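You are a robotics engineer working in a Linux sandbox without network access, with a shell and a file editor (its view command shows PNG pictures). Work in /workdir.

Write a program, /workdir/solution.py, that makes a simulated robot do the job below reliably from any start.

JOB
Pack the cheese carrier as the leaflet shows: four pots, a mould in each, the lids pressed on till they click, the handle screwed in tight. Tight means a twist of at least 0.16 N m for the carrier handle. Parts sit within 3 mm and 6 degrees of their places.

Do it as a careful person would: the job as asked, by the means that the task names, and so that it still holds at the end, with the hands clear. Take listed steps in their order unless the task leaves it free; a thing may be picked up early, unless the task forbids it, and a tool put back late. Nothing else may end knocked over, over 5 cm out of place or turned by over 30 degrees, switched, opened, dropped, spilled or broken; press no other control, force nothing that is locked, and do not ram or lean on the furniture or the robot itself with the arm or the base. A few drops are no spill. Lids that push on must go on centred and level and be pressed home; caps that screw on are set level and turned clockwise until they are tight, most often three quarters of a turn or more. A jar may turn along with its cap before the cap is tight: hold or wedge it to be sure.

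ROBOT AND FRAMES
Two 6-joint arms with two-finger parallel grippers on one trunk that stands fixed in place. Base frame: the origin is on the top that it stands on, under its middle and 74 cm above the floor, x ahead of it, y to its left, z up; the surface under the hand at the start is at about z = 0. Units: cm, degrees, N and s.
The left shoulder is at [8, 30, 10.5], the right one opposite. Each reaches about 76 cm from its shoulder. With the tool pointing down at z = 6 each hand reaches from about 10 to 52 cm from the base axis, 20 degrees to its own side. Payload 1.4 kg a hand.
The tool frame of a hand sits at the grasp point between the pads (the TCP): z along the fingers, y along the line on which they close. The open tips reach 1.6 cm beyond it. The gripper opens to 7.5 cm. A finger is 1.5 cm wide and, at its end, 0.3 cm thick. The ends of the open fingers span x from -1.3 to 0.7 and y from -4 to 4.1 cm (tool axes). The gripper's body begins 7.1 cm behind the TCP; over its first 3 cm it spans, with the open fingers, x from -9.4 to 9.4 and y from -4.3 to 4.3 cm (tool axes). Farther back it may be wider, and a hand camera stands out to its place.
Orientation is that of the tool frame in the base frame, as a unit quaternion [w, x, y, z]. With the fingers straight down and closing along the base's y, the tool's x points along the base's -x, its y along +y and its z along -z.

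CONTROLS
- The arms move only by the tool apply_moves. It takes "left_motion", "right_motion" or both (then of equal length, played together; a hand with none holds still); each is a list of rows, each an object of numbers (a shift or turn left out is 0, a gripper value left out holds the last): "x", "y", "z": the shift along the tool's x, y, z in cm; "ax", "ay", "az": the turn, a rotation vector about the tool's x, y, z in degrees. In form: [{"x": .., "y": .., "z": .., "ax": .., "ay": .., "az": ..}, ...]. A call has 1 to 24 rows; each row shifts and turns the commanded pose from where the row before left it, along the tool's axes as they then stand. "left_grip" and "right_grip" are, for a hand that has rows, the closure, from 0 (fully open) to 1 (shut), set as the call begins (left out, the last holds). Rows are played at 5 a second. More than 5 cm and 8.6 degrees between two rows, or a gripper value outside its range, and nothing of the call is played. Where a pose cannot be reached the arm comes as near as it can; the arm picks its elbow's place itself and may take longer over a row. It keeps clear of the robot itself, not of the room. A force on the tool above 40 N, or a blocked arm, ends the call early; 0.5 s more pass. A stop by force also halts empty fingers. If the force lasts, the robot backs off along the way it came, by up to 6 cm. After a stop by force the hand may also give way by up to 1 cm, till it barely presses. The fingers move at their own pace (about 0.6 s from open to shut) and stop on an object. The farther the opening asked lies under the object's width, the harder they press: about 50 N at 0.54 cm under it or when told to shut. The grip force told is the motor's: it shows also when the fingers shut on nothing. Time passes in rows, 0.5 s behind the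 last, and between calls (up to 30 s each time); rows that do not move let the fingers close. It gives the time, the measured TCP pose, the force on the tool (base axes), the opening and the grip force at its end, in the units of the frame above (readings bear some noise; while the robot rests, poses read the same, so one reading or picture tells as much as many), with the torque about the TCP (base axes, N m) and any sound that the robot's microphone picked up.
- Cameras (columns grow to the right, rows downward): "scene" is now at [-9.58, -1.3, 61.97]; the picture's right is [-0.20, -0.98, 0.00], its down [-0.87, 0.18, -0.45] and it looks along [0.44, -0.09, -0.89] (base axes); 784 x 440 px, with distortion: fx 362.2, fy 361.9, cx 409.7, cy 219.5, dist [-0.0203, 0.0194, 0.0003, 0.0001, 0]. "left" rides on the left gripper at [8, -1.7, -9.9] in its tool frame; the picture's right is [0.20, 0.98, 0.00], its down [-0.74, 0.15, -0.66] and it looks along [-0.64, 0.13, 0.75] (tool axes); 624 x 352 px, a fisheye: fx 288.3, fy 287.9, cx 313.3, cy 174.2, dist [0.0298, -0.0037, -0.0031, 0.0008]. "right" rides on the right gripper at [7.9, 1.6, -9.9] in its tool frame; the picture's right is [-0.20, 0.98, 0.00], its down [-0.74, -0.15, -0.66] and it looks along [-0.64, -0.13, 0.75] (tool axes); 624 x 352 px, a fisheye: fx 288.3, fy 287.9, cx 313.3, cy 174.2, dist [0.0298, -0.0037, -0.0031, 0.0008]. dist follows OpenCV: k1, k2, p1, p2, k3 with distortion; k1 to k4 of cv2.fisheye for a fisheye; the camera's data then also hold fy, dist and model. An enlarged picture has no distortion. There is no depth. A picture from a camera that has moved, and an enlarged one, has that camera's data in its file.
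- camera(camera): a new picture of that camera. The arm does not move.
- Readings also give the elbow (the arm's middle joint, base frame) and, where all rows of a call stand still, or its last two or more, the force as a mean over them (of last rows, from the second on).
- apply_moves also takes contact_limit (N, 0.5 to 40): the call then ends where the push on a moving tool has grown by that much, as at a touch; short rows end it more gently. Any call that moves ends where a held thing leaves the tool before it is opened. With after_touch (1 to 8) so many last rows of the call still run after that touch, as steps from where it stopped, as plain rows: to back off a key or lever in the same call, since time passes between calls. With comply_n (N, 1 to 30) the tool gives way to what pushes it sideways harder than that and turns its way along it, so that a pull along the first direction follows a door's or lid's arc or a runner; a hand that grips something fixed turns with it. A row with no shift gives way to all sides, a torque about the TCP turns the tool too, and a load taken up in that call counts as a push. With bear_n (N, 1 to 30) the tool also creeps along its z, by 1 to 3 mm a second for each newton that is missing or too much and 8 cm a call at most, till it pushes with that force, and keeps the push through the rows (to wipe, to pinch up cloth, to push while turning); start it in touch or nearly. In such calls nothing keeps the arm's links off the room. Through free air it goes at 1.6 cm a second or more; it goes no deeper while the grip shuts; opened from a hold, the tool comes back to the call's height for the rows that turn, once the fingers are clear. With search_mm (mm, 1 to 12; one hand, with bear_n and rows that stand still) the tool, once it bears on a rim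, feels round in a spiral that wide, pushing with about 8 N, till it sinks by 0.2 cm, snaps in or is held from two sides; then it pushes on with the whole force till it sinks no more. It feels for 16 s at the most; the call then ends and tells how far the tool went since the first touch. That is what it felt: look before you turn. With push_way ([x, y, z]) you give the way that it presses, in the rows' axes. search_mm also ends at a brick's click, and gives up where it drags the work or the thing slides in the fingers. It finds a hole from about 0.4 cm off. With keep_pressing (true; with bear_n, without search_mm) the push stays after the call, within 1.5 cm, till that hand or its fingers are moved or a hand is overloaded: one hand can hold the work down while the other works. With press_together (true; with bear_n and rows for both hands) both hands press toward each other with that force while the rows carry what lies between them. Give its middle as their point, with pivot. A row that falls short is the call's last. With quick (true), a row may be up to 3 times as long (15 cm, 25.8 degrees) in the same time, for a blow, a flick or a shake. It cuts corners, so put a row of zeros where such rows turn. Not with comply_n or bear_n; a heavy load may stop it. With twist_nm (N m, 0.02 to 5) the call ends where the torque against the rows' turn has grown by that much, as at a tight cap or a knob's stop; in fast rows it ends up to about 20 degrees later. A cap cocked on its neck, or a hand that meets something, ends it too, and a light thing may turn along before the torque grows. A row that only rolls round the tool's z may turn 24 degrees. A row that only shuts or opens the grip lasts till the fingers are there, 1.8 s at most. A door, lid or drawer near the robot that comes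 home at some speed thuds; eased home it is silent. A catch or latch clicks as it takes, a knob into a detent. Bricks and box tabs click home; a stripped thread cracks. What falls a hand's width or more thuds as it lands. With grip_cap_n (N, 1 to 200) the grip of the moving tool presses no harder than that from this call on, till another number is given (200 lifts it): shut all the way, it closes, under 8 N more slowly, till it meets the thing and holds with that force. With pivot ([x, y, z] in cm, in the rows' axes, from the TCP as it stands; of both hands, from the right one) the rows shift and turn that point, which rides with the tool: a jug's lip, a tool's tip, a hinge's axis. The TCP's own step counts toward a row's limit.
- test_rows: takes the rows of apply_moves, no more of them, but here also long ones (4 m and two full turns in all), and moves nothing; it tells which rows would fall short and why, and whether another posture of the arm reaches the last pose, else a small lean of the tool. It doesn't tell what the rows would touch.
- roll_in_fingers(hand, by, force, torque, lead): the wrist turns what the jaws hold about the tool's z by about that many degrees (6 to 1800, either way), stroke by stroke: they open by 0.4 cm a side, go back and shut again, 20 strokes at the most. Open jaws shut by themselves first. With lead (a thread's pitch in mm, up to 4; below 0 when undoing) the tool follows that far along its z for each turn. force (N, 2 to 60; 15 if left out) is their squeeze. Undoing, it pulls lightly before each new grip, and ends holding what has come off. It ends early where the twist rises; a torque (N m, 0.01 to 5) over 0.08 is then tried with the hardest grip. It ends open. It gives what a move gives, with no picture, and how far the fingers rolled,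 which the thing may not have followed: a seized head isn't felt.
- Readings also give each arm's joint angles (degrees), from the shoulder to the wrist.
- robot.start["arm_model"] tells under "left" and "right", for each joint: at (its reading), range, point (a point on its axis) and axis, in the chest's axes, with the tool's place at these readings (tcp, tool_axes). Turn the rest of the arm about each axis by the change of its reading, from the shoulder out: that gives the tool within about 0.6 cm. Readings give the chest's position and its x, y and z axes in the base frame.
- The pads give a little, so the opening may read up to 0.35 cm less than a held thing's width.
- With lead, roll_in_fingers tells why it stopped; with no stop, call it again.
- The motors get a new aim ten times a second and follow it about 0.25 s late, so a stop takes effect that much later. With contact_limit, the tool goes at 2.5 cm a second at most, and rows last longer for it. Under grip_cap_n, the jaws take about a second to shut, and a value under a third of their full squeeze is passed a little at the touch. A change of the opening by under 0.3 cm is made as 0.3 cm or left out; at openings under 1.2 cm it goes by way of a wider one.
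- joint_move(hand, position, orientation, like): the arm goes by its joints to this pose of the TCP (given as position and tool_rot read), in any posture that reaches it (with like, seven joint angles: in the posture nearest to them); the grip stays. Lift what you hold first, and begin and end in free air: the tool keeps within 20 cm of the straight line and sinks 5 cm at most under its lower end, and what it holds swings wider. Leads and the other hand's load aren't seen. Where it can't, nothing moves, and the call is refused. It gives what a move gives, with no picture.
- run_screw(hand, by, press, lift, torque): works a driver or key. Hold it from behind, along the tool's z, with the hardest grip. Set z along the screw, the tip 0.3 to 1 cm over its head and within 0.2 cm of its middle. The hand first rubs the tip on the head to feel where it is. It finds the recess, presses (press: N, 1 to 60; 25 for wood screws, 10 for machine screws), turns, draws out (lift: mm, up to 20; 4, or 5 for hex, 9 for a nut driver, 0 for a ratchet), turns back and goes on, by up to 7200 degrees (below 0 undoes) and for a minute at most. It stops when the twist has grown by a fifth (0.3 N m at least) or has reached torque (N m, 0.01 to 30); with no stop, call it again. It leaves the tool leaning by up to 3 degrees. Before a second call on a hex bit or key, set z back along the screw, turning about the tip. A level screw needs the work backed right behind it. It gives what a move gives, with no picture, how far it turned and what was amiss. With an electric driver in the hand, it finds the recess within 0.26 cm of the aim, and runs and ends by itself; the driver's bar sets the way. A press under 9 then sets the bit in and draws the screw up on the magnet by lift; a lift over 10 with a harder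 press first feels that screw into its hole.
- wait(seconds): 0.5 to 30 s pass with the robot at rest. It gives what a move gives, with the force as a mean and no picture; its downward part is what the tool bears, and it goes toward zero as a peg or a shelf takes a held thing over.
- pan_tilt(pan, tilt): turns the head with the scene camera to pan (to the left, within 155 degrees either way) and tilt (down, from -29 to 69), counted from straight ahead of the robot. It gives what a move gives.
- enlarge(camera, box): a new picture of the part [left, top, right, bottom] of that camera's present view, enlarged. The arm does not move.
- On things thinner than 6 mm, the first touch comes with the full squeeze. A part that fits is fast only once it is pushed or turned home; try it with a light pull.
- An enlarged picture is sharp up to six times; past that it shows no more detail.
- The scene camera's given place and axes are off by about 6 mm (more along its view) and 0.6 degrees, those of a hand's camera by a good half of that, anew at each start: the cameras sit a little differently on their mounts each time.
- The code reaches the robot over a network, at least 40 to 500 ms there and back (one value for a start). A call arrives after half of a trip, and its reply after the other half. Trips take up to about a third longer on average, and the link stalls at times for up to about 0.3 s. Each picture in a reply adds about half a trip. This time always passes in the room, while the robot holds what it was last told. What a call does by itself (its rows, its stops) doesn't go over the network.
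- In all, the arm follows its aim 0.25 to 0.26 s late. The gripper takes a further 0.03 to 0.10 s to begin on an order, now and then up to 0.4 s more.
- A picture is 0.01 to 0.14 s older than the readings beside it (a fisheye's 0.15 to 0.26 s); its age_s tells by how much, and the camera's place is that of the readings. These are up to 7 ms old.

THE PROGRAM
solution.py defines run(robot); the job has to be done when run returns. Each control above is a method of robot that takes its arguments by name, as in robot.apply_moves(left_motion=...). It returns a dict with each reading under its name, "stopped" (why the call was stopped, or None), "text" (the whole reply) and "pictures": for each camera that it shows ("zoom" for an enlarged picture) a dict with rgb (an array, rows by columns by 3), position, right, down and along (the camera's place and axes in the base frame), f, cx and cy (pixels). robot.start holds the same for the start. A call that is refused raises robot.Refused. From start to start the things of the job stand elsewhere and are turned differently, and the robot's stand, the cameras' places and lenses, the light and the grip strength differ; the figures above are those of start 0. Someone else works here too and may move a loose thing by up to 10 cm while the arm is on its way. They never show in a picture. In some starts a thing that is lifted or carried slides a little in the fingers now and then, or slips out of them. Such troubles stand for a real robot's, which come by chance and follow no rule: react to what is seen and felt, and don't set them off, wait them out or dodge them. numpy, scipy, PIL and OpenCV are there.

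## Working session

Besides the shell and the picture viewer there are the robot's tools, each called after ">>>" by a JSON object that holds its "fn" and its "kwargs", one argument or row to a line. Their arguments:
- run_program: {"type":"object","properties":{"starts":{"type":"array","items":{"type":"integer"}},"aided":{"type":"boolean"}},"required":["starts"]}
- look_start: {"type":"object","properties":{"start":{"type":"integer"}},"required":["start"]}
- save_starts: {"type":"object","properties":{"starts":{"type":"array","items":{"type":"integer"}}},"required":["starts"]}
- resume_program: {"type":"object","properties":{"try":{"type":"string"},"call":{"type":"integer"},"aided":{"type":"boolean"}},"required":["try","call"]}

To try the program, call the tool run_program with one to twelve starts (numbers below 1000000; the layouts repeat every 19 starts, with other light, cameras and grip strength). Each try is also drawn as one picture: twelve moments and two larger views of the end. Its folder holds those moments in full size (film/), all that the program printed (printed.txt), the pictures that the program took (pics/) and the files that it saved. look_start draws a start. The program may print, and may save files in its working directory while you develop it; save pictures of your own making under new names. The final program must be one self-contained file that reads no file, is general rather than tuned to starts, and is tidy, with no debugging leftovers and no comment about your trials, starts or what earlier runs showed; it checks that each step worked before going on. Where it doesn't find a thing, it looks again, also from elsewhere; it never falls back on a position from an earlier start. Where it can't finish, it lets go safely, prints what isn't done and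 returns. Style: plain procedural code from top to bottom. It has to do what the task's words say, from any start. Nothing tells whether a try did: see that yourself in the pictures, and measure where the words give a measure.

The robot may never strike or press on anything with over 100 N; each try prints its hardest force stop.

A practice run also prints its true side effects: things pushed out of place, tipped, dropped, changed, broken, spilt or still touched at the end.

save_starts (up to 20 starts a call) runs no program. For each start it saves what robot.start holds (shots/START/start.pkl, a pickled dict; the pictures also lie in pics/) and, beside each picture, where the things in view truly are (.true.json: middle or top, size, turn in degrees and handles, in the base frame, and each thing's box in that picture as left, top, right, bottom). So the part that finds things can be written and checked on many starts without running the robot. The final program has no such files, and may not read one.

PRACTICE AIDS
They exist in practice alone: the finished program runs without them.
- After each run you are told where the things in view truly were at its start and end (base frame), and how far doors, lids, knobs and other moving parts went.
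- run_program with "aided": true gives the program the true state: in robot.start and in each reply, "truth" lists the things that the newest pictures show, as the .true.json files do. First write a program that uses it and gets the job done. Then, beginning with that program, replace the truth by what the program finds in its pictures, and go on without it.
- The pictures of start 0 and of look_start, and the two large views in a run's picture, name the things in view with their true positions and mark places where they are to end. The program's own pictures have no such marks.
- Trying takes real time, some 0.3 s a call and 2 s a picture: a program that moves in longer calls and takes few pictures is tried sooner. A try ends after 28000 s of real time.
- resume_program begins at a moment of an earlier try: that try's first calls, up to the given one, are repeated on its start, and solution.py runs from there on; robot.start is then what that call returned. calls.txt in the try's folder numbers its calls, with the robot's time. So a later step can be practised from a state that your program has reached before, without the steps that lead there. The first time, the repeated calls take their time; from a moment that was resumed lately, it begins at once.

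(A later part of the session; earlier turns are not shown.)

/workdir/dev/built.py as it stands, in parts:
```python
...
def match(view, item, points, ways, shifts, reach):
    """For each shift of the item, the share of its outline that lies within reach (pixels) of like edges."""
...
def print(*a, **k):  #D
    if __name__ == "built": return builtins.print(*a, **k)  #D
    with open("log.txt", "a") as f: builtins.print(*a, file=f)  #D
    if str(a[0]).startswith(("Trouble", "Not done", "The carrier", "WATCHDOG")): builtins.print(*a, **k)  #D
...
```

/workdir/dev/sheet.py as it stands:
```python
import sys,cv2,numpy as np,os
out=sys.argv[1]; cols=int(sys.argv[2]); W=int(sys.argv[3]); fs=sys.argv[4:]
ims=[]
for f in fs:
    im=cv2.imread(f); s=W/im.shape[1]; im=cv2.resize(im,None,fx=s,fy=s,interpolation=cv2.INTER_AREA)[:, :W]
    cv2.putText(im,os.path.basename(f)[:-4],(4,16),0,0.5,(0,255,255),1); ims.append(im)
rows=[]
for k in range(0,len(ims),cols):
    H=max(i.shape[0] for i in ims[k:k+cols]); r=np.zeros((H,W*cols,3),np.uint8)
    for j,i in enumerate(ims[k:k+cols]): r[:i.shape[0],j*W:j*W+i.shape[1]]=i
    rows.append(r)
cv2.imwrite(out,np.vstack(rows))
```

```bash
cd /workdir/dev; cat arm.py
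```

```text
# ---------------------------------------------------------------- arms

state = {}
SIDE = {"left": 1, "right": -1}
JOINTS = [0, 1, 3, 4, 5, 6]
STIFFNESS = np.array([80.0, 80.0, 80.0, 40.0, 10.0, 10.0]) * 100  # of the joints, N cm per radian
WRIST = np.array([-4.45, 0.0, -16.3])
PITCH_LEVER = 23.8
# How far to its side of the carrier a hand may roam; on the left a counter stands beside the work top.
ROOM_BESIDE = {"left": 40.0, "right": 58.0}
# Farther ahead than this the work top holds other things, among them the leaflet with its drawings of the parts.
ROOM_AHEAD = 45.0
REACH = 60.0
OPEN = 7.5
CAMERA = {"left": np.array([8.0, -1.7, -9.9]), "right": np.array([7.9, 1.6, -9.9])}
SQUEEZE = 35
# One finger as balls (x, y from its pad, z, radius) and as slices (z, front x, back x, thickness).
FINGER_BALLS = np.array([(0.05, 0.15, 1.3, 0.35), (-0.3, 0.25, 0.0, 0.55), (-1.0, 0.4, -2.0, 1.0),
                         (-0.3, 1.0, -4.7, 1.2), (-4.2, 0.8, -5.0, 1.2), (-8.0, 0.8, -7.0, 1.4)])
FINGER_SLICES = ((1.7, 0.5, -0.45, 0.35), (-0.7, 0.65, -2.3, 0.65), (-6.3, 1.0, -7.0, 2.3))


class Trouble(Exception):
    """A step did not work out and may be tried again."""


def call(name, **arguments):
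    try:
        reply = getattr(state["robot"], name)(**arguments)
    except state["robot"].Refused as refusal:
        raise Trouble(f"{name} was refused: {refusal}")
    if "clock" in reply:
        state["reading"] = reply
    state["heard"] += str(reply.get("heard", ""))
    dbg_call(name, arguments, reply)  #D
    return reply


def reading(hand, name):
    return np.array(state["reading"][hand + "_" + name], float)


def read_axes(hand):
    return Rotation.from_quat(np.roll(reading(hand, "tool_rot"), -1)).as_matrix()


def wrist_axles(hand, place, axes):
    """The axes about which the wrist pitches, yaws and rolls at this pose."""
    pitch = unit(np.cross(UP, place + axes @ WRIST - np.append(arm_foot(hand), 0)))
    return np.array([pitch, unit(np.cross(axes[:, 2], pitch)), axes[:, 2]])


def droop(hand, place, axes):
    """How far the wrist's skew in pitch shifts a leaning tool, compared with one that points straight down."""
    return np.radians(state[hand]["skew"][0]) * PITCH_LEVER * np.cross(wrist_axles(hand, place, axes)[0], axes[:, 2] + UP)


def pose(hand):
    """The TCP's place and the tool's axes, corrected by the wrist's skew that its camera has shown."""
    place, axes = reading(hand, "position"), read_axes(hand)
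    axes = turn(state[hand]["skew"] @ wrist_axles(hand, place, axes)) @ axes
    return place + droop(hand, place, axes), axes


def as_read(hand, place, axes):
    """What the tool's place and axes read when it truly stands so."""
    spot, read = place, axes
    for _ in range(3):
        spot = place - droop(hand, spot, axes)
        read = turn(-state[hand]["skew"] @ wrist_axles(hand, spot, read)) @ axes
    return spot, read


def leaning(heading, lean):
    """Tool axes with the fingers closing level, pointing down and by lean degrees toward the heading."""
    return turn([0, 0, heading]) @ turn([0, -lean, 0]) @ np.diag([-1.0, 1.0, -1.0])


def heading_of(axes):
    return compass(axes[:, 1]) - 90


def wrapped(angle):
    return (angle + 180) % 360 - 180


def arm_foot(hand):
    return np.array(state["model"][hand]["point"][0][:2]) + state["chest"][:2]


def bearing(hand, place):
    return compass(place[:2] - arm_foot(hand))


def range_of(hand, place):
    return np.linalg.norm(place[:2] - arm_foot(hand))


def chain(hand, angles):
    """The TCP's place, the tool's axes and the Jacobian at these joint angles."""
    model = state["model"][hand]
    spin, shift, lines = np.eye(3), np.zeros(3), []
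    for joint, angle in zip(JOINTS, angles):
        point, axle = model["point"][joint] + state["chest"], np.array(model["axis"][joint])
        lines.append((spin @ point + shift, spin @ axle))
        step = turn(axle * (angle - model["at"][joint]))
        spin, shift = spin @ step, shift + spin @ (point - step @ point)
    tcp = spin @ (model["tcp"] + state["chest"]) + shift
    points, axles = np.array(lines).transpose(1, 0, 2)
    return tcp, spin @ np.array(model["tool_axes"]).T, np.c_[np.cross(axles, tcp - points), axles].T


def joint_room(hand, place, axes):
    """Degrees left to the nearest joint limit, or to a stretched elbow, at this pose; negative if out of reach."""
    limits = np.array(state["model"][hand]["range"])[JOINTS]
    limits[2, 0] = 40.0
    (place, axes), swing = as_read(hand, place, axes), bearing(hand, place)
    spins = np.array(state["model"][hand]["axis"])[:, 2]
    roll = np.clip(wrapped(heading_of(axes) - swing), -110, 110)
    angles = np.array([swing * np.sign(spins[0]), 15.0, 90.0, 50.0, 90.0, roll * SIDE[hand]])
    weights = np.repeat([1.0, 20.0], 3)
    for _ in range(25):
        tcp, tool, jacobian = chain(hand, angles)
        error = weights * np.append(place - tcp, Rotation.from_matrix(axes @ tool.T).as_rotvec())
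        if np.linalg.norm(error) < 0.1:
            dbg_angles[:] = angles  #D
            return float(np.minimum(angles - limits[:, 0], limits[:, 1] - angles).min())
        jacobian = weights[:, None] * jacobian
        step = np.degrees(np.linalg.solve(jacobian.T @ jacobian + 0.5 * np.eye(6), jacobian.T @ error))
        angles += step * min(1.0, 30 / np.abs(step).max())
    return -90.0
dbg_angles = np.zeros(6)  #D


def move(hand, *poses, pace=3.0, swing=8.0, rest=0, opening=None, **limits):
    """Moves the TCP straight through the poses, at most pace cm and swing degrees a row, then rests some rows.

    Tells whether one of the given limits stopped it."""
    place, axes, rows = reading(hand, "position"), read_axes(hand), []
    for goal, goal_axes in (as_read(hand, *each) for each in poses):
        way = goal - place
        spin = Rotation.from_matrix(axes.T @ goal_axes).as_rotvec(degrees=True)
        count = int(max(1, np.ceil(np.linalg.norm(way) / pace), np.ceil(np.linalg.norm(spin) / swing)))
        for _ in range(count):
            rows.append(dict(zip(("x", "y", "z", "ax", "ay", "az"), (np.append(way @ axes, spin) / count).tolist())))
            axes = axes @ turn(spin / count)
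        place = goal
    rows += [{"z": 0.0}] * rest
    jaws = {} if opening is None else {hand + "_grip": 1 - opening / OPEN}
    rows = dbg_drop(hand, rows, jaws)  #D
    for first in range(0, len(rows), 24):
        reply = call("apply_moves", **{hand + "_motion": rows[first:first + 24]}, **jaws, **limits)
        stopped = reply["stopped"]
        if state[hand]["held"] and ("left the tool" in str(stopped) or not gripping(hand)):
            name, state[hand]["held"] = state[hand]["held"]["name"], None
            state["fallen"][name] = reading(hand, "position")
            state.update(dropped=name, searched=False)
            raise Trouble(f"the {name} slipped out of the fingers")
        if stopped:
            state[hand]["wound"] = np.zeros(6)
            if not limits:
                raise Trouble(f"a move was cut short ({stopped})")
            return True
        if any("out of reach" in key for key in reply) and np.linalg.norm(reading(hand, "position") - place) > 1.5:
            state[hand]["out of reach"].append(poses[-1])
            raise Trouble(f"the {hand} arm fell short")
    return False


def settle(hand, place, axes, within=0.08, tries=3):
    """Takes out what friction left of the last move."""
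    for _ in range(tries):
        now, now_axes = pose(hand)
        if np.linalg.norm(now - place) < within and Rotation.from_matrix(now_axes.T @ axes).magnitude() < 0.02:
            return
        move(hand, (place, axes))


def spring(hand, force):
    """How far the command has to lie beyond the tool (cm, degrees) for the soft joints to push straight down."""
    jacobian = chain(hand, reading(hand, "joint angles")[JOINTS])[2]
    give = jacobian @ (-force * jacobian[2] / STIFFNESS)
    return np.append(give[:3], np.degrees(give[3:]))


def press(hand, force, over=None, **options):
    """Pushes down on what the hand touches with about this force, steering the TCP back over the given place."""
    place, axes = pose(hand)
    more = spring(hand, force) - state[hand]["wound"]
    state[hand]["wound"] = spring(hand, force)
    drift = 0 if over is None else (over - place) * [1, 1, 0]
    move(hand, (place + more[:3] + drift, turn(more[3:]) @ axes), pace=0.7, rest=1, **options)


def bearing_force(hand):
    """The upward force on the resting tool."""
    call("apply_moves", **{hand + "_motion": [{"z": 0.0}] * 3})
    dbg("mean force", reading(hand, "mean force"))  #D
    return reading(hand, "mean force")[2]


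def set_jaws(hand, opening, force=200):
    call("apply_moves", **{hand + "_motion": [{"z": 0.0}], hand + "_grip": 1 - opening / OPEN}, grip_cap_n=force)


def gripping(hand):
    return reading(hand, "gripper_force") > 3 and reading(hand, "grip_width") > 0.8


def rise(hand, by, **options):
    place, axes = pose(hand)
    move(hand, (place + by * UP, axes), pace=1.5, **options)


def in_hand(hand, item):
    """The item's pose in the tool frame."""
    place, axes = pose(hand)
    return dict(item, p=(item["p"] - place) @ axes, R=axes.T @ item["R"])


def at_tool(item, place, axes):
    """The base-frame pose of an item given in the tool frame."""
    return dict(item, p=place + axes @ item["p"], R=axes @ item["R"])


def packed(carrier):
    """The carrier with all that has been put into it."""
    return dict(carrier, parts=CARRIER + [(name, PLACES[k] + PARTS[name]["seat"] * UP) for name, k in state["placed"]])


def loose(name):
    return [item for item in state["loose"] if item["name"] == name]


def missing(name):
    """How many parts of this kind are neither packed, held nor known to lie somewhere."""
    held = state[PARTS[name]["hand"]]["held"]
    names = [kind for kind, _ in state["placed"]] + [item["name"] for item in state["loose"] + [held] if item]
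    return PARTS[name]["count"] - names.count(name)


def own_body():
    """The arms' feet and the trunk, as upright posts (x, y, radius, top)."""
    return np.array([(*arm_foot(side), 5.5, 16.0) for side in SIDE] + [(*state["chest"][:2], 6.0, 60.0)])


def obstacles(hand, skip=None):
    """The robot's own body and what is known to be on the table, as upright posts."""
    posts = list(own_body())
    items = [item for item in state["loose"] if not skip or apart(item, skip) > 3]
    for item in items + ([packed(state[hand]["carrier"])] if state[hand]["carrier"] else []):
        for name, foot in item["parts"]:
            for z0, r0, z1, r1 in SHAPES[name]["walls"]:
                for z in np.linspace(z0, z1, 3) if tilt_of(item) > 20 else (z1,):
                    x, y, top = item["p"] + item["R"] @ (foot + z * UP)
                    posts.append((x, y, max(r0, r1), top + max(r0, r1) * np.hypot(*item["R"][:2, 2])))
    return np.array(posts)


def with_floor(posts, height):
    return np.vstack([posts, (0, 0, 200, height)])


def clearance(hand, place, axes, opening, posts, held=None):
    """The least gap between the posts and the hand's camera, its fingers (if an opening is given) or a held part."""
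    balls = [[(*CAMERA[hand] + (0.3, 0, -0.4), 1.9)]]
    balls += [(FINGER_BALLS + [0, opening / 2, 0, 0]) * [1, side, 1, 1] for side in (1, -1) if opening]
    for height, radius in SHAPES[held["name"]]["rims"] if held else ():
        balls.append(np.c_[ring(height, radius, 8) @ held["R"].T + held["p"], np.full(8, 0.2)])
    balls = np.vstack(balls)
    centres = balls[:, :3] @ axes.T + place
    beside = np.linalg.norm(centres[:, None, :2] - posts[:, :2], axis=2) - posts[:, 2]
    above = centres[:, 2:] - posts[:, 3]
    gaps = np.hypot(np.maximum(beside, 0), np.maximum(above, 0)) + np.minimum(np.maximum(beside, above), 0)
    return float((gaps.min(1) - balls[:, 3]).min())


def within_reach(hand, place, axes):
    """The pose, leaned outward as far as the arm needs to get there."""
    pitch = wrist_axles(hand, place, axes)[0]
    leaned = (turn(-lean * pitch) @ axes for lean in range(0, 45, 3))
    return place, next((tool for tool in leaned if joint_room(hand, place, tool) > 3), axes)


def travel(hand, place, axes, opening=None):
    """Goes to a pose up, across and down, no higher than it takes to clear what stands between."""
    (start, start_axes), held, foot = pose(hand), state[hand]["held"], arm_foot(hand)
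    first, last = bearing(hand, start), bearing(hand, place)
    swing = last + wrapped(heading_of(axes) - last) - first - wrapped(heading_of(start_axes) - first)
    lean = Rotation.from_matrix(start_axes.T @ turn([0, 0, -swing]) @ axes).as_rotvec(degrees=True)
    count = int(np.ceil(max(np.linalg.norm((place - start)[:2]) / 3, np.hypot(swing, np.linalg.norm(lean)) / 8, 1)))
    nearest = min(range_of(hand, start), range_of(hand, place), 24.0)
    all_known = held and missing("pot" if hand == "left" else "mould") <= 0
    posts = obstacles(hand)
    table = state[hand]["carrier"]["p"][2] if state[hand]["carrier"] else 0
    posts = with_floor(posts[posts[:, 3] < 15], table + (2.6 if all_known else 5.8))
    width = max(float(reading(hand, "grip_width")), opening or 0)
    route, heights = [], []
    for share in np.linspace(0, 1, count + 1):
        out = (start + share * (place - start))[:2] - foot
        spot = foot + unit(out) * max(np.linalg.norm(out), nearest)
        tool = turn([0, 0, share * swing]) @ start_axes @ turn(share * lean)
        height = start[2] + share * (place[2] - start[2])
        while height < 26 and clearance(hand, np.append(spot, height), tool, width, posts, held) < 1.5:
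            height += 0.4
        route.append((spot, tool))
        heights.append(height)
    heights = np.array([max(heights[max(k - 1, 0):k + 2]) for k in range(count + 1)])
    heights[[0, -1]] = np.maximum(heights[[0, -1]], (start[2], place[2]))
    heights = np.minimum(np.maximum.accumulate(heights), np.maximum.accumulate(heights[::-1])[::-1])
    stops = [within_reach(hand, np.append(spot, height), tool) for (spot, tool), height in zip(route, heights)]
    leave = [stops[0]] * 2 if heights[0] > start[2] + 0.3 else []
    arrive = [stops[-1], (place, axes)] if heights[-1] > place[2] + 0.1 else []
    move(hand, *leave, *stops[1:], *arrive, pace=3.5, swing=8.4, rest=1, opening=opening)


def park(hand, outward, distance=20):
    """Holds the hand out of the way, swung outward by so many degrees, but never beyond the work top's side."""
    room = ROOM_BESIDE[hand] + SIDE[hand] * (state["carrier"]["p"][1] - arm_foot(hand)[1]) if state["carrier"] else 0
    if room < distance:
        outward = min(outward, np.degrees(np.arcsin(max(room / distance, -1))))
    heading = SIDE[hand] * outward
    place = np.append(arm_foot(hand), 17.0) + turn([0, 0, heading]) @ [distance, 0, 0]
    travel(hand, place, leaning(heading, 10), OPEN)


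# ---------------------------------------------------------------- cameras

CLOSE, WIDE, WIDEST = (150, 0, 470, 200), (115, 0, 505, 250), (60, 0, 564, 300)


def survey(target, half_width):
    """An enlarged picture by the head camera that covers half_width cm to each side of the target."""
    head = state["head"]
    sight = target - head["position"]
    tilt = np.degrees(np.arctan2(-sight[2], np.hypot(sight[0], sight[1])))
    call("pan_tilt", pan=float(compass(sight)), tilt=float(min(tilt, 68.0)))
    half = min(head["f"] * half_width / np.linalg.norm(sight), 340.0)
    box = [head["cx"] - half, head["cy"] - 0.56 * half, head["cx"] + half, head["cy"] + 0.56 * half]
    view = dict(call("enlarge", camera="scene", box=[int(edge) for edge in box])["pictures"]["zoom"])
    view["position"] = view["position"] + state["head offset"] * np.array(view["along"])
    find_edges(view)
    return view


def look(hand, box=CLOSE):
    """An enlarged picture by a hand's camera, placed by where it shows the fingertips, with the fingers masked."""
    view = dict(call("enlarge", camera=hand, box=list(box))["pictures"]["zoom"])
    find_edges(view)
    mounts, opening = state[hand]["mounts"], float(reading(hand, "grip_width"))
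    place, axes = pose(hand)
    view["position"] = (view["position"] - reading(hand, "position")) @ read_axes(hand)
    for key in ("right", "down", "along"):
        view[key] = view[key] @ read_axes(hand)
    if opening > OPEN - 0.1 and len(mounts) < 5:
        tips = locate(view, thing("fingers", np.zeros(3)), spread=1.1, slack=(0.4, 0.4, 0.4, 0.2, 0.2, 0.2), tries=10)
        dbg("tips", tips["p"], tips["fit"])  #D
        if tips["fit"] > 0.55:
            mounts.append(tips["p"])
    if mounts:
        view["position"] = view["position"] - np.median(mounts, axis=0)
    covered = np.zeros(view["clear"].shape, np.uint8)
    for side in (-1, 1):
        slices = [[(x, side * (opening / 2 + y), z) for x in (front, back) for y in (0, thick)]
                  for z, front, back, thick in FINGER_SLICES]
        for near, far in zip(slices, slices[1:]):
            cv2.fillConvexPoly(covered, cv2.convexHull(project(view, np.array(near + far)).astype(np.int32)), 1)
    view["clear"] = cv2.dilate(covered, np.ones((9, 9), np.uint8)) == 0
    view["position"] = place + axes @ view["position"]
    for key in ("right", "down", "along"):
        view[key] = axes @ view[key]
    return view


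def level(hand, view, upright):
    """Corrects the hand's tilt, and its picture's, so that a thing known to stand upright does; gives that thing."""
    place, axes = pose(hand)
    tilt = Rotation.from_matrix(between(upright["R"][:, 2], UP)).as_rotvec(degrees=True)
    state[hand]["skew"] = state[hand]["skew"] + tilt[:2] @ np.linalg.pinv(wrist_axles(hand, place, axes)[:, :2])
    state[hand]["levelled"] = True
    new_place, fix = pose(hand)[0], pose(hand)[1] @ axes.T
    view["position"] = new_place + fix @ (view["position"] - place)
    for key in ("right", "down", "along"):
        view[key] = fix @ view[key]
    dbg("level", Rotation.from_matrix(fix).as_rotvec(degrees=True), "skew", state[hand]["skew"], "q", reading(hand, "joint angles")[JOINTS].round(0), "at", upright["p"])  #D
    return dict(upright, p=new_place + fix @ (upright["p"] - place), R=fix @ upright["R"])
```

```bash
cd /workdir/dev; cat dv.py t2.py; cd ../runs; for s in 020_start3*; do echo $s $(grep -c GONE $s/log.txt) $(grep -E "^#" $s/log.txt | tail -1 | cut -d' ' -f1-3) $(grep TIGHTEN $s/log.txt | cut -c1-140); done
```

```text
import json,sys
import numpy as np, cv2
np.set_printoptions(precision=2,suppress=True,linewidth=200)
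def load(path,C=None):
    c=json.load(open(path.replace('.png','.json')))
    for k in('position','right','down','along','dist'):
        if k in c: c[k]=np.array(c[k],float)
    c['rgb']=cv2.imread(path)[:,:,::-1].copy()
    if C: C.find_edges(c)
    return c
def show(C,view,items,scale=2,edges=False,others=()):
    im=view['rgb'].copy()
    if 'clear' in view: im[~view['clear']]=im[~view['clear']]//2+np.array([0,60,0],np.uint8)
    im=cv2.resize(im,None,fx=scale,fy=scale,interpolation=cv2.INTER_CUBIC)
    if edges:
        for u,v in (view['edges']+.5)*scale-.5: im[min(int(round(v)),im.shape[0]-1),min(int(round(u)),im.shape[1]-1)]=(0,255,0)
    cols=[(255,255,0),(255,0,255),(0,255,255),(255,128,0)]
    for i,it in enumerate(items):
        P,_=C.outline(view,it,[o for o in list(items)+list(others) if o is not it])
        for u,v in (C.project(view,P@it['R'].T+it['p'])+.5)*scale-.5:
            if abs(u)<1e4 and abs(v)<1e4: cv2.circle(im,(int(round(u)),int(round(v))),1,cols[i%4],-1)
    return im[:,:,::-1].copy()
def tilt(it): return np.degrees(np.arcsin(it['R'][:2,2]))
import pickle
def loadv(path,C):
    d=pickle.load(open(path,'rb')); v=d['view']; v['rgb']=cv2.imdecode(d['png'],1)
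    v['clear']=np.unpackbits(d['clear'])[:v['rgb'].shape[0]*v['rgb'].shape[1]].reshape(v['rgb'].shape[:2]).astype(bool)
    C.find_edges(v); return v,d['items'],d['others']
import sys,pickle,time,json,signal
import built as S, numpy as np
from dv import *
signal.alarm(0)
def init(n):
    st=pickle.load(open(f'../shots/{n}/start.pkl','rb'))
    S.state.update(model=st['arm_model'],chest=np.array(st['chest position']),placed=[],loose=[],phantoms=[],fallen={})
    T=json.load(open(f'../shots/{n}/pics/000_scene.true.json'))['things']
    c=[t for t in T if t['name']=='cheese carrier'][0]
    S.state['carrier']=S.thing(S.CARRIER,[*c['centre'][:2],0],S.turn([0,0,(c['yaw']+45)%90-45]))
    for h in S.SIDE: S.state[h]=dict(skew=np.zeros(3),held=None,carrier=S.state['carrier'],spots=[],wound=np.zeros(6),**{'out of reach':[]})
    return T
if __name__=='__main__':
  for n in (7,2,0):
    T=init(n); c=S.state['carrier']['p']
    S.state['placed']=[(k,p) for k in('pot','mould','lid') for p in range(4)]
    S.state['right']['spots']=[np.array([x,c[1]-15-8.4*k,.6]) for x in(39.8,31.3) for k in range(4)]
    seat=S.seat_of(S.state['carrier'],'handle',4)
    print(n,c,[(l,len(S.stroke_headings('right',seat,l))) for l in(10,15,20,25,30)])
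    for pos in ([23.7,c[1]-29,.6],[20,-36,0],[18,-22,0]):
      for h in range(0,360,45):
        it=S.resting('handle',90,h,np.array(pos)); t=time.time()
        try:
            hd,l,(tg,ax)=S.plan_righting('right',it); S.joint_room('right',*S.grasp_pose(it,hd,l)); a=S.dbg_angles.copy()
            pl,A=S.grasp_pose(it,hd,l); held=dict(it,p=(it['p']-pl)@A,R=A.T@it['R']); S.joint_room('right',*S.holding(held,tg,ax))
            print(pos,h,'pick',round(S.wrapped(hd)),l,a.round(0),'->',S.middle(tg),round(S.tilt_of(tg)),round(S.heading_of(ax)),S.dbg_angles.round(0),round(time.time()-t,1))
        except S.Trouble as e: print(pos,h,e,round(time.time()-t,1))
020_start300 0 #404 t=609.3 w=2340 TIGHTEN [0. 0.1 0.18 0.18 0.2 0.18 0.17 0.17 0.06 0.11 0.21 0.27 0.3 ] 0.04
020_start301 0 #395 t=648.9 w=2306 TIGHTEN [0. 0.14 0.11 0.16 0.14 0.1 0.25 0.17 0.19 0.18 0.19 0.4 0.41] 0.05
020_start302 0 #407 t=709.4 w=2563 TIGHTEN [0. 0.11 0.12 0.15 0.12 0.2 0.14 0.42 0.5 ] 0.06
020_start303 0 #430 t=669.1 w=2345 TIGHTEN [0. 0.07 0.11 0.12 0.15 0.14 0.18 0.23 0.15 0.22 0.3 0.32] 0.07
020_start304 0 #469 t=789.8 w=2949 TIGHTEN [0. 0.02 0.18 0.14 0.14 0.14 0.16 0.14 0.18 0.18 0.22 0.13 0.17 0.23 0.29 0.39] 0.05
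020_start305 0 #429 t=663.5 w=2420 TIGHTEN [0. 0.02 0.06 0.05 0.05 0.09 0.13 0.12 0.16 0.19 0.16 0.18 0.24 0.19 0.21 0.14] 0.03 TIGHTEN [0. 0.12 0.17 0.14 0.2 0.22 0.18 0.28 0.33] 0.03
020_start306 1 #428 t=725.8 w=2648 TIGHTEN [0. 0.1 0.1 0.23 0.19 0.19 0.22 0.19 0.2 0.22 0.35 0.38] 0.04
020_start307 0 #397 t=703.3 w=2412 TIGHTEN [0. 0.17 0.16 0.17 0.16 0.18 0.15 0.22 0.25 0.32 0.41] 0.05
020_start308 0 #443 t=783.9 w=2814 TIGHTEN [0. 0.05 0.11 0.14 0.14 0.2 0.21 0.2 0.26 0.31 0.31] 0.04
020_start309 0 #389 t=606.6 w=2197 TIGHTEN [0. 0.1 0.15 0.13 0.14 0.16 0.18 0.2 0.25 0.34 0.31] 0.03
020_start310 0 #405 t=641.4 w=2319 TIGHTEN [0. 0.16 0.19 0.23 0.19 0.3 0.45] 0.04
020_start311 3 #403 t=840.1 w=2642
```

```bash
cd /workdir/dev; cat > stats.py <<'E'
import sys,re,glob,collections,numpy as np
D=collections.defaultdict(list)
for f in sorted(glob.glob(sys.argv[1])):
    s=f.split('/')[-2][-3:]; name='pot'
    for l in open(f):
        m=re.match(r'\s+PLAN (\w+)|\s+RIGHTING (\w+)',l)
        if m: name=m.group(1) or m.group(2)
        m=re.match(r'\s+v(\d+) (\w+) ',l)
        if m:
            fits=re.findall(r'fit ([\d.]+)/(\d+)',l); tag=m.group(2)
            if tag in('sight','seat','check','held','handle','visit','carrier','inspect'):
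                for k,(a,b) in enumerate(fits[:2]): D[(tag,k,name if tag not in('visit','carrier') else '')].append((float(a),s,m.group(1)))
for k in sorted(D):
    v=sorted(D[k]); print(k,len(v),'med %.2f'%v[len(v)//2][0],' '.join('%.2f(%s:%s)'%x for x in v[:3]))
E
python stats.py '../runs/020_start*/log.txt'; grep -h -B3 -A1 GONE ../runs/020_start306/log.txt | cut -c1-220
```

```text
('carrier', 0, '') 12 med 0.94 0.91(303:2) 0.91(304:2) 0.92(306:2)
('check', 0, 'handle') 11 med 0.84 0.80(308:442) 0.82(306:427) 0.83(303:429)
('check', 0, 'lid') 48 med 0.90 0.81(305:217) 0.83(301:216) 0.83(308:244)
('check', 0, 'mould') 48 med 0.94 0.64(305:134) 0.71(309:122) 0.76(307:125)
('check', 0, 'pot') 48 med 0.97 0.92(301:62) 0.92(303:28) 0.93(301:24)
('check', 1, 'handle') 11 med 0.69 0.59(305:428) 0.66(309:388) 0.68(300:403)
('check', 1, 'lid') 48 med 0.78 0.65(305:193) 0.65(307:185) 0.66(302:196)
('check', 1, 'mould') 48 med 0.77 0.68(300:145) 0.71(302:171) 0.71(310:112)
('check', 1, 'pot') 48 med 0.85 0.76(301:24) 0.77(301:62) 0.77(309:27)
('handle', 0, 'handle') 150 med 0.84 0.76(305:361) 0.77(305:414) 0.78(305:325)
('handle', 1, 'handle') 150 med 0.62 0.55(305:318) 0.55(305:361) 0.55(305:389)
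('held', 0, 'handle') 14 med 0.90 0.79(308:306) 0.87(302:276) 0.87(304:332)
('held', 0, 'lid') 1 med 0.87 0.87(304:220)
('inspect', 0, 'lid') 3 med 0.86 0.30(311:394) 0.86(311:252) 0.88(311:257)
('inspect', 0, 'mould') 1 med 0.17 0.17(306:130)
('seat', 0, 'handle') 22 med 0.86 0.77(305:296) 0.80(305:299) 0.80(308:343)
('seat', 0, 'lid') 105 med 0.86 0.77(301:173) 0.77(310:178) 0.78(311:168)
('seat', 0, 'mould') 97 med 0.90 0.82(305:160) 0.82(307:152) 0.83(305:163)
('seat', 0, 'pot') 99 med 0.95 0.85(303:15) 0.85(303:20) 0.86(308:24)
('seat', 1, 'handle') 22 med 0.67 0.56(305:296) 0.58(305:299) 0.63(309:281)
('seat', 1, 'lid') 105 med 0.75 0.60(305:183) 0.61(302:184) 0.62(302:181)
('seat', 1, 'mould') 97 med 0.75 0.61(310:102) 0.65(309:132) 0.67(309:135)
('seat', 1, 'pot') 99 med 0.83 0.74(309:19) 0.75(301:36) 0.76(301:75)
('sight', 0, 'handle') 25 med 0.77 0.60(308:300) 0.64(306:284) 0.64(309:273)
('sight', 0, 'lid') 49 med 0.91 0.74(301:243) 0.82(310:172) 0.86(305:221)
('sight', 0, 'mould') 48 med 0.92 0.76(309:145) 0.81(309:108) 0.82(308:121)
('sight', 0, 'pot') 49 med 0.95 0.88(308:11) 0.89(305:72) 0.90(306:11)
('visit', 0, '') 24 med 0.85 0.80(310:91) 0.81(305:89) 0.82(303:101)
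    tips [ 0.55 -0.4  -0.55] 0.9
    v130 loose_mould [ 38.63 -39.08   0.79] [0.01 0.02 1.  ] fit 0.92/149; [ 45.83 -34.27   0.39] [-0.05 -0.01  1.  ] fit 0.29/92; [ 52.17 -35.8    0.28] [ 0.03 -0.03  1.  ] fit 0.25/108; [ 36.67 -54.3    0.33] [-0.03  0
    v130 inspect [ 38.14 -50.15   0.28] [0.12 0.12 0.99] fit 0.17/160
    GONE mould [ 39.41 -47.66   3.58] 1.29
#131 t=204.6 w=620  right_motion=9 right_grip=0.0 -> [21.46, -43.03, 16.89] F [0.6, -0.4, 0.1] T [0.0, -0.05, -0.02] w 7.51 0.1  
```

```bash
cd /workdir/runs; grep -B14 -A22 "Trouble" 020_start304/log.txt | cut -c1-200 | grep -v "level\|tips"
```

```text
#211 t=324.9 w=1122  right_motion=4 -> [38.63, -2.91, 10.06] F [-1.4, -0.7, 18.8] T [0.05, -0.26, 0.01] w 1.73 33.0  
    press error 20 [-0.09 -0.16  0.34]
#212 t=326.5 w=1130  right_motion=4 -> [38.54, -2.99, 9.86] F [-1.2, -0.8, 25.2] T [0.03, -0.27, 0.04] w 1.73 33.1  
    press error 26 [-0.18 -0.23  0.11]
#213 t=328.1 w=1140  right_motion=4 -> [38.56, -3.01, 9.45] F [-2.3, -2.1, 29.0] T [0.09, -0.29, 0.03] w 1.73 33.8  
    press error 32 [-0.15 -0.25 -0.33]
#214 t=331.6 w=1159  right_motion=14 -> [38.63, -2.58, 10.32] F [-3.7, -4.0, 3.0] T [-0.02, -0.07, 0.02] w 1.73 32.9  
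#215 t=332.6 w=1166  right_motion=1 -> [38.82, -2.44, 10.41] F [-3.7, -3.8, -1.0] T [-0.05, -0.02, 0.0] w 1.73 32.6  
#216 t=333.6 w=1172  right_motion=1 -> [38.86, -2.34, 10.4] F [0.4, 0.1, 1.5] T [-0.06, 0.01, 0.01] w 1.73 32.7  
#217 t=334.6 w=1176  right_motion=1 -> [38.84, -2.39, 10.73] F [-0.5, -1.0, -1.7] T [-0.06, -0.02, 0.0] w 1.73 32.6  
    v218 seat [39.17 -2.22  8.74] [-0.12 -0.06  0.99] fit 0.81/88; [33.97 -7.11  0.6 ] [ 0. -0.  1.] fit 0.65/474
    below off [ 0.05  0.15 -0.14] 0.73
    hover error [ 0.6   0.52 -0.33] [-6.92 -3.4 ]
Trouble: the lid has turned too far in the fingers
SAVED trouble 218
#219 t=339.6 w=1196  right_motion=13 -> [30.95, -21.06, 6.45] F [1.2, 0.6, -0.2] T [0.0, -0.02, 0.01] w 1.73 33.7  
    v220 held [ 31.67 -20.61   4.76] [-0.34 -0.14  0.93] fit 0.87/84
#221 t=341.1 w=1204  right_motion=1 -> [30.69, -21.3, 5.02] F [-0.1, -0.8, 0.5] T [-0.02, 0.04, 0.01] w 1.73 33.3  
#222 t=342.5 w=1207  right_motion=3 -> [30.65, -21.33, 4.91] F [0.0, -0.4, -0.1] T [-0.02, 0.01, 0.01] w 1.73 32.7  
    mean force [0.42 0.64 0.02]
#223 t=344.3 w=1213  right_motion=5 contact_limit=7 -> [30.77, -21.35, 3.36] F [-2.1, -1.5, 4.2] T [-0.05, 0.06, 0.06] w 1.73 32.9  
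#224 t=345.6 w=1219  right_motion=3 -> [30.8, -21.36, 3.36] F [0.0, -0.5, 3.3] T [-0.01, 0.08, 0.02] w 1.73 32.8  
    mean force [-0.92 -0.13  4.29]
    put down error [0.03 0.07 0.  ]
#225 t=346.8 w=1222  right_motion=1 right_grip=0.54 grip_cap_n=200 -> [30.84, -21.36, 3.16] F [0.4, 1.2, 0.5] T [0.03, 0.0, 0.0] w 3.43 0.1  
#226 t=348.4 w=1225  right_motion=4 -> [30.25, -21.73, 6.16] F [-0.2, -0.4, -0.6] T [0.01, -0.03, -0.03] w 3.43 0.0  
#227 t=351.0 w=1232  right_motion=9 right_grip=0.0 -> [28.82, -22.09, 7.8] F [-0.4, -0.2, 0.3] T [0.0, 0.02, -0.01] w 7.46 0.1  
    v228 loose_lid [ 31.42 -20.97   1.01] [0. 0. 1.] fit 0.94/127; [ 31.55 -29.39   1.01] [-0.    0.02  1.  ] fit 0.88/122
    PLAN lid 0 [ 31.42 -20.95   1.01] 15 19.55 39.8
#229 t=354.0 w=1243  right_motion=8 right_grip=0.54 -> [31.28, -20.94, 5.3] F [0.3, -0.8, 0.3] T [0.04, 0.0, 0.0] w 3.46 0.0  
    v230 sight [ 31.55 -21.18   0.9 ] [-0.01  0.02  1.  ] fit 0.94/127
#231 t=356.2 w=1252  right_motion=3 contact_limit=12 -> [31.45, -21.08, 3.18] F [0.9, -0.4, -0.6] T [0.01, 0.0, 0.03] w 3.46 0.0  
    grasp error [ 0.08  0.08 -0.04] [ 0.58 -0.05  2.52]
#232 t=357.8 w=1256  right_motion=1 right_grip=1.0 grip_cap_n=35 -> [31.41, -21.18, 3.13] F [-0.7, -0.1, 0.4] T [-0.01, 0.0, 0.0] w 1.7 32.9  
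```

```bash
cd /workdir/runs; grep -B52 "Trouble" 020_start304/log.txt | head -40 | cut -c1-170 | grep -v "level\|tips"; echo; for s in 020_start3*; do echo $s $(grep -E "press error" $s/log.txt | awk '{printf "%s ",$3}' | sed 's/7 14 20/|/g'); done; python ../dev/sheet.py /tmp/s.png 3 520 020_start304/v19[0-9]_*.jpg 020_start304/v20[0-9]_*.jpg 020_start304/v218_seat.jpg
```

```text
#190 t=295.4 w=988  right_motion=1 -> [38.5, -3.14, 10.41] F [3.7, 3.1, 0.3] T [-0.02, 0.0, 0.03] w 1.73 33.0  
#191 t=296.3 w=994  right_motion=1 -> [38.48, -3.12, 10.43] F [-0.4, -0.9, 0.2] T [0.01, 0.02, 0.01] w 1.73 32.7  
#192 t=297.3 w=998  right_motion=1 -> [38.67, -3.06, 10.6] F [-0.1, -0.2, -0.4] T [0.01, 0.02, 0.02] w 1.73 32.2  
    mouth error [0.14 0.03 0.08]
#193 t=298.5 w=1002  right_motion=2 contact_limit=10 -> [38.73, -2.99, 10.41] F [1.3, -0.2, 5.3] T [-0.06, -0.12, -0.01] w 1.73 32.2  
    seat error [0.19 0.1  0.71]
#194 t=300.1 w=1010  right_motion=4 -> [38.73, -3.06, 10.31] F [1.1, -0.6, 7.2] T [-0.05, -0.11, 0.0] w 1.73 32.3  
    press error 7 [0.19 0.03 0.62]
#195 t=301.6 w=1017  right_motion=4 -> [38.73, -3.09, 10.16] F [-1.4, -0.1, 11.2] T [0.02, -0.27, -0.01] w 1.73 32.2  
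    press error 14 [ 0.19 -0.    0.48]
#196 t=303.2 w=1024  right_motion=4 -> [38.51, -3.15, 9.97] F [0.9, 0.5, 19.9] T [0.08, -0.07, 0.01] w 1.7 32.7  
    press error 20 [-0.03 -0.06  0.27]
#197 t=304.8 w=1031  right_motion=4 -> [38.49, -3.19, 9.85] F [-1.0, -0.8, 23.4] T [0.16, -0.13, 0.01] w 1.7 32.2  
    press error 26 [-0.05 -0.1   0.15]
#198 t=306.4 w=1038  right_motion=4 -> [38.42, -3.29, 9.28] F [-0.8, -0.1, 26.9] T [0.1, -0.06, -0.04] w 1.7 32.7  
    press error 32 [-0.11 -0.2  -0.44]
#199 t=309.9 w=1053  right_motion=14 -> [38.96, -2.28, 10.33] F [-1.2, -1.2, 3.1] T [0.06, -0.02, 0.06] w 1.73 32.9  
#200 t=310.9 w=1060  right_motion=1 -> [38.92, -2.3, 10.41] F [-1.3, -1.6, -1.4] T [0.05, -0.04, -0.01] w 1.73 32.1  
#201 t=311.9 w=1063  right_motion=1 -> [38.49, -2.89, 10.53] F [0.7, 0.7, -1.1] T [0.01, 0.01, -0.02] w 1.73 32.3  
#202 t=312.8 w=1066  right_motion=1 -> [38.52, -2.99, 11.01] F [0.9, 0.7, 0.2] T [0.01, 0.01, 0.01] w 1.73 32.5  
    v203 seat [38.75 -2.93  9.08] [-0.08  0.    1.  ] fit 0.82/86; [34.07 -7.24  0.55] [ 0. -0.  1.] fit 0.64/486
    below off [0.02 0.08 0.02] 0.62
    hover error [ 0.09  0.02 -0.09] [-4.75  0.09]
#204 t=315.4 w=1077  right_motion=1 -> [38.56, -3.13, 11.75] F [3.1, 1.8, 1.6] T [0.0, 0.03, 0.01] w 1.73 32.4  
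#205 t=316.4 w=1079  right_motion=1 -> [38.55, -3.08, 11.24] F [0.3, -0.4, 0.3] T [0.01, 0.03, 0.0] w 1.73 32.0  
    v206 seat [38.62 -3.    9.19] [0. 0. 1.] fit 0.83/87; [34.04 -7.12  0.56] [ 0. -0.  1.] fit 0.65/500
    below off [ 0.09  0.15 -0.19] 0.66
    hover error [-0.07 -0.25  0.22] [0.03 0.12]
#207 t=319.0 w=1089  right_motion=1 -> [38.77, -2.78, 10.54] F [0.1, -1.2, 0.6] T [-0.01, -0.01, 0.01] w 1.73 32.7  
    mouth error [ 0.05 -0.03  0.02]
#208 t=320.2 w=1094  right_motion=2 contact_limit=10 -> [38.74, -2.77, 10.47] F [0.8, -1.2, 5.1] T [-0.04, -0.07, -0.01] w 1.73 32.3  
    seat error [ 0.02 -0.02  0.77]
#209 t=321.8 w=1103  right_motion=4 -> [38.78, -2.8, 10.33] F [-3.4, -1.8, 7.6] T [0.07, -0.2, -0.01] w 1.73 32.2  
    press error 7 [ 0.06 -0.05  0.63]
#210 t=323.3 w=1111  right_motion=4 -> [38.77, -2.91, 10.17] F [0.1, 0.1, 15.5] T [0.04, -0.24, 0.01] w 1.73 33.1  
    press error 14 [ 0.05 -0.16  0.45]
#211 t=324.9 w=1122  right_motion=4 -> [38.63, -2.91, 10.06] F [-1.4, -0.7, 18.8] T [0.05, -0.26, 0.01] w 1.73 33.0  
    press error 20 [-0.09 -0.16  0.34]

020_start300 | | | |
020_start301 | | | |
020_start302 | | | |
020_start303 | 26 | | |
020_start304 | 26 32 | 26 32 | 26 32 | | | |
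020_start305 | | | | 26
020_start306 | | | |
020_start307 | 26 | | |
020_start308 | | | | 26
020_start309 | | | |
020_start310 | | | 26 | 26
020_start311 | | 26 | 26 | 26[ WARN:0@0.012] global loadsave.cpp:275 findDecoder imread_('020_start304/v19[0-9]_*.jpg'): can't open/read file: check file path/integrity
Traceback (most recent call last):
  File "/workdir/runs/../dev/sheet.py", line 5, in <module>
    im=cv2.imread(f); s=W/im.shape[1]; im=cv2.resize(im,None,fx=s,fy=s,interpolation=cv2.INTER_AREA)[:, :W]
                          ^^^^^^^^
AttributeError: 'NoneType' object has no attribute 'shape'
```

View /tmp/s.png

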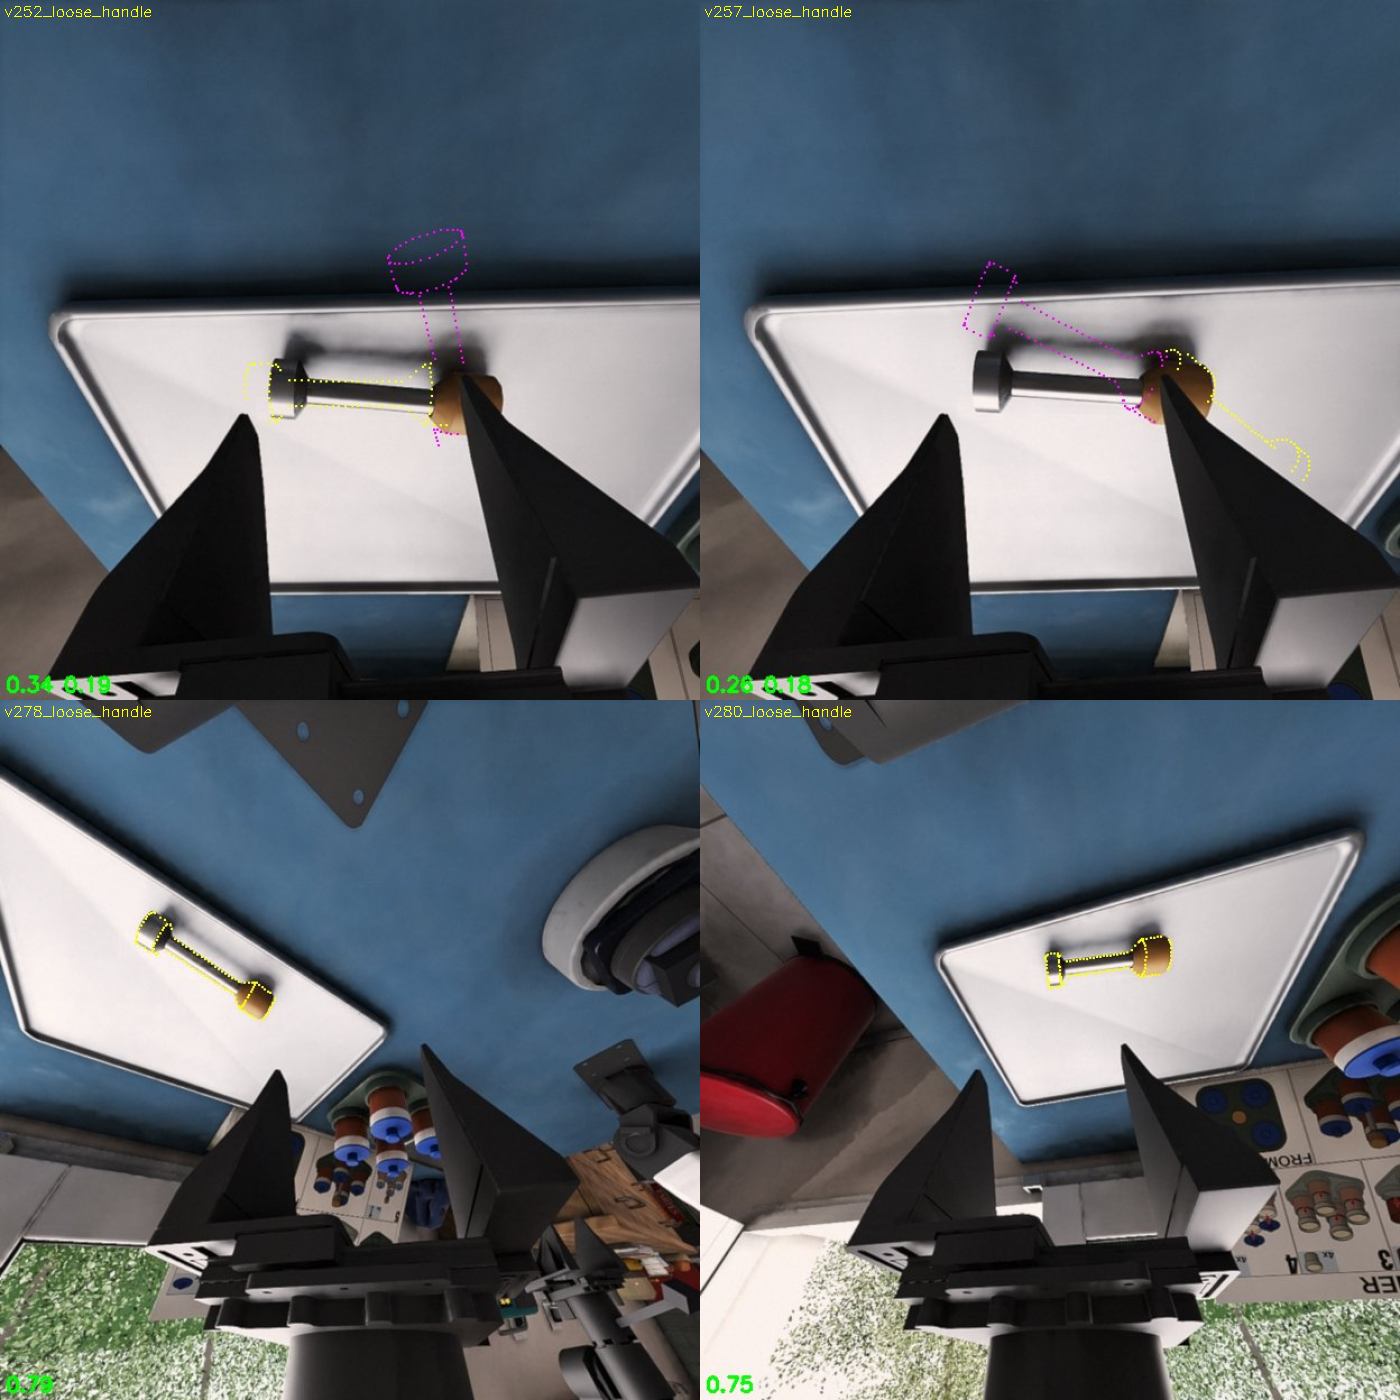

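```bash
cd /workdir/runs; grep -B90 "Trouble" 020_start304/log.txt | head -40 | cut -c1-170 | grep -v "level\|tips"; grep -A32 "v230 sight" 020_start304/log.txt | grep -E "seat|off|error|CHECK" | cut -c1-150; ls 020_start304/v1[6-9]*.jpg 020_start304/v2[0-4]*.jpg | tr '\n' ' '
```

```text
#168 t=264.7 w=837  right_motion=2 -> [38.42, -3.01, 11.29] F [0.1, 0.2, -0.4] T [-0.02, -0.01, 0.01] w 1.73 32.6  
#169 t=265.8 w=840  right_motion=1 -> [38.48, -3.18, 11.26] F [2.2, 2.9, 1.2] T [0.0, 0.03, -0.07] w 1.73 32.7  
    v170 seat [38.61 -3.13  9.19] [0.01 0.01 1.  ] fit 0.88/87; [34.23 -7.36  0.34] [-0.  0.  1.] fit 0.70/486
    below off [-0.03 -0.05  0.11] 0.68
    hover error [-0.14  0.07  0.14] [0.47 0.6 ]
#171 t=268.6 w=852  right_motion=1 -> [38.55, -3.14, 10.37] F [2.5, 2.8, 0.2] T [-0.01, 0.01, 0.02] w 1.73 32.7  
#172 t=269.5 w=858  right_motion=1 -> [38.53, -3.26, 10.36] F [1.0, 1.1, 0.9] T [-0.03, 0.01, -0.04] w 1.73 32.3  
#173 t=270.5 w=864  right_motion=1 -> [38.69, -3.38, 10.49] F [-3.2, -1.6, -1.8] T [0.02, -0.03, 0.0] w 1.73 32.4  
#174 t=271.5 w=867  right_motion=1 -> [38.68, -3.28, 10.62] F [0.1, -0.1, -0.1] T [0.03, -0.01, -0.01] w 1.73 32.2  
    mouth error [ 0.07 -0.01  0.03]
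#175 t=272.6 w=872  right_motion=2 contact_limit=10 -> [38.79, -3.34, 10.45] F [2.9, 2.8, 3.3] T [0.0, -0.07, -0.01] w 1.73 32.0  
    seat error [ 0.18 -0.07  0.68]
#176 t=274.2 w=880  right_motion=4 -> [38.87, -3.2, 10.25] F [1.8, 0.7, 7.8] T [-0.05, -0.1, 0.01] w 1.73 33.0  
    press error 7 [0.26 0.06 0.48]
#177 t=276.0 w=890  right_motion=5 -> [38.78, -3.25, 10.09] F [0.3, 0.8, 14.6] T [-0.04, -0.24, 0.01] w 1.73 32.8  
    press error 14 [0.17 0.01 0.32]
#178 t=277.6 w=900  right_motion=4 -> [38.65, -3.26, 10.01] F [-0.3, 0.1, 18.6] T [-0.03, -0.29, -0.01] w 1.73 32.5  
    press error 20 [0.03 0.   0.25]
#179 t=279.1 w=910  right_motion=4 -> [38.56, -3.35, 9.83] F [-2.2, -0.3, 22.9] T [-0.05, -0.38, 0.0] w 1.73 32.7  
    press error 26 [-0.06 -0.09  0.07]
#180 t=280.7 w=919  right_motion=4 -> [38.32, -3.41, 9.24] F [-1.6, 0.0, 26.5] T [-0.01, -0.33, 0.01] w 1.73 32.8  
    press error 32 [-0.29 -0.14 -0.54]
#181 t=284.5 w=939  right_motion=15 -> [39.0, -2.52, 10.33] F [-1.8, -1.0, 0.9] T [0.01, -0.03, -0.02] w 1.73 32.4  
#182 t=285.4 w=944  right_motion=1 -> [39.09, -2.54, 10.44] F [-1.2, -0.3, 0.1] T [0.0, -0.01, -0.01] w 1.73 32.7  
#183 t=286.4 w=946  right_motion=1 -> [38.72, -3.03, 10.6] F [0.9, 1.4, -0.3] T [-0.01, -0.02, -0.01] w 1.73 32.2  
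#184 t=287.4 w=949  right_motion=1 -> [38.56, -3.34, 11.3] F [1.5, 1.5, 0.7] T [0.0, 0.02, -0.01] w 1.73 32.7  
    v185 seat [38.79 -3.28  9.39] [-0.07  0.01  1.  ] fit 0.83/90; [34.04 -7.26  0.55] [-0. -0.  1.] fit 0.68/475
    below off [ 0.05  0.05 -0.04] 0.67
    hover error [ 0.13 -0.27  0.28] [-3.96  0.6 ]
#186 t=290.1 w=962  right_motion=1 -> [38.39, -3.11, 11.48] F [-3.2, -2.0, -1.5] T [0.03, 0.0, 0.02] w 1.73 32.2  
#187 t=291.2 w=966  right_motion=1 -> [38.68, -3.13, 11.05] F [-3.1, -2.3, -2.0] T [0.05, -0.02, -0.02] w 1.73 32.6  
    v188 seat [38.79 -3.05  8.99] [ 0. -0.  1.] fit 0.85/90; [34.08 -7.21  0.51] [ 0. -0.  1.] fit 0.68/488
    below off [ 0.09  0.08 -0.14] 0.65
    hover error [ 0.04 -0.12  0.02] [ 0.15 -0.07]
#189 t=294.1 w=981  right_motion=1 -> [38.51, -3.12, 10.33] F [1.0, 0.5, -0.1] T [0.01, 0.01, 0.02] w 1.73 32.4  
#190 t=295.4 w=988  right_motion=1 -> [38.5, -3.14, 10.41] F [3.7, 3.1, 0.3] T [-0.02, 0.0, 0.03] w 1.73 33.0  
#191 t=296.3 w=994  right_motion=1 -> [38.48, -3.12, 10.43] F [-0.4, -0.9, 0.2] T [0.01, 0.02, 0.01] w 1.73 32.7  
    grasp error [ 0.08  0.08 -0.04] [ 0.58 -0.05  2.52]
    v234 seat [38.59 -3.03 10.46] [-0.03  0.    1.  ] fit 0.87/89; [33.78 -7.08  0.64] [-0.  0.  1.] fit 0.64/467
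    below off [ 0.05  0.09 -0.1 ] 0.66
    v237 seat [38.41 -2.76  8.95] [-0.01  0.02  1.  ] fit 0.89/89; [33.9  -7.16  0.54] [0. 0. 1.] fit 0.64/470
    below off [ 0.06  0.15 -0.15] 0.66
    hover error [-0.11  0.03 -0.04] [-0.29  0.92]
    mouth error [0.07 0.07 0.25]
    seat error [ 0.04 -0.02  0.39]
    press error 7 [-0.04 -0.02  0.23]
    press error 14 [ 0.03 -0.1   0.14]
    press error 20 [-0.06 -0.12 -0.  ]
020_start304/v161_loose_lid.jpg 020_start304/v163_sight.jpg 020_start304/v167_seat.jpg 020_start304/v170_seat.jpg 020_start304/v185_seat.jpg 020_start304/v188_seat.jpg 020_start304/v203_seat.jpg 020_start304/v206_seat.jpg 020_start304/v218_seat.jpg 020_start304/v220_held.jpg 020_start304/v228_loose_lid.jpg 020_start304/v230_sight.jpg 020_start304/v234_seat.jpg 020_start304/v237_seat.jpg 020_start304/v249_check.jpg 
```

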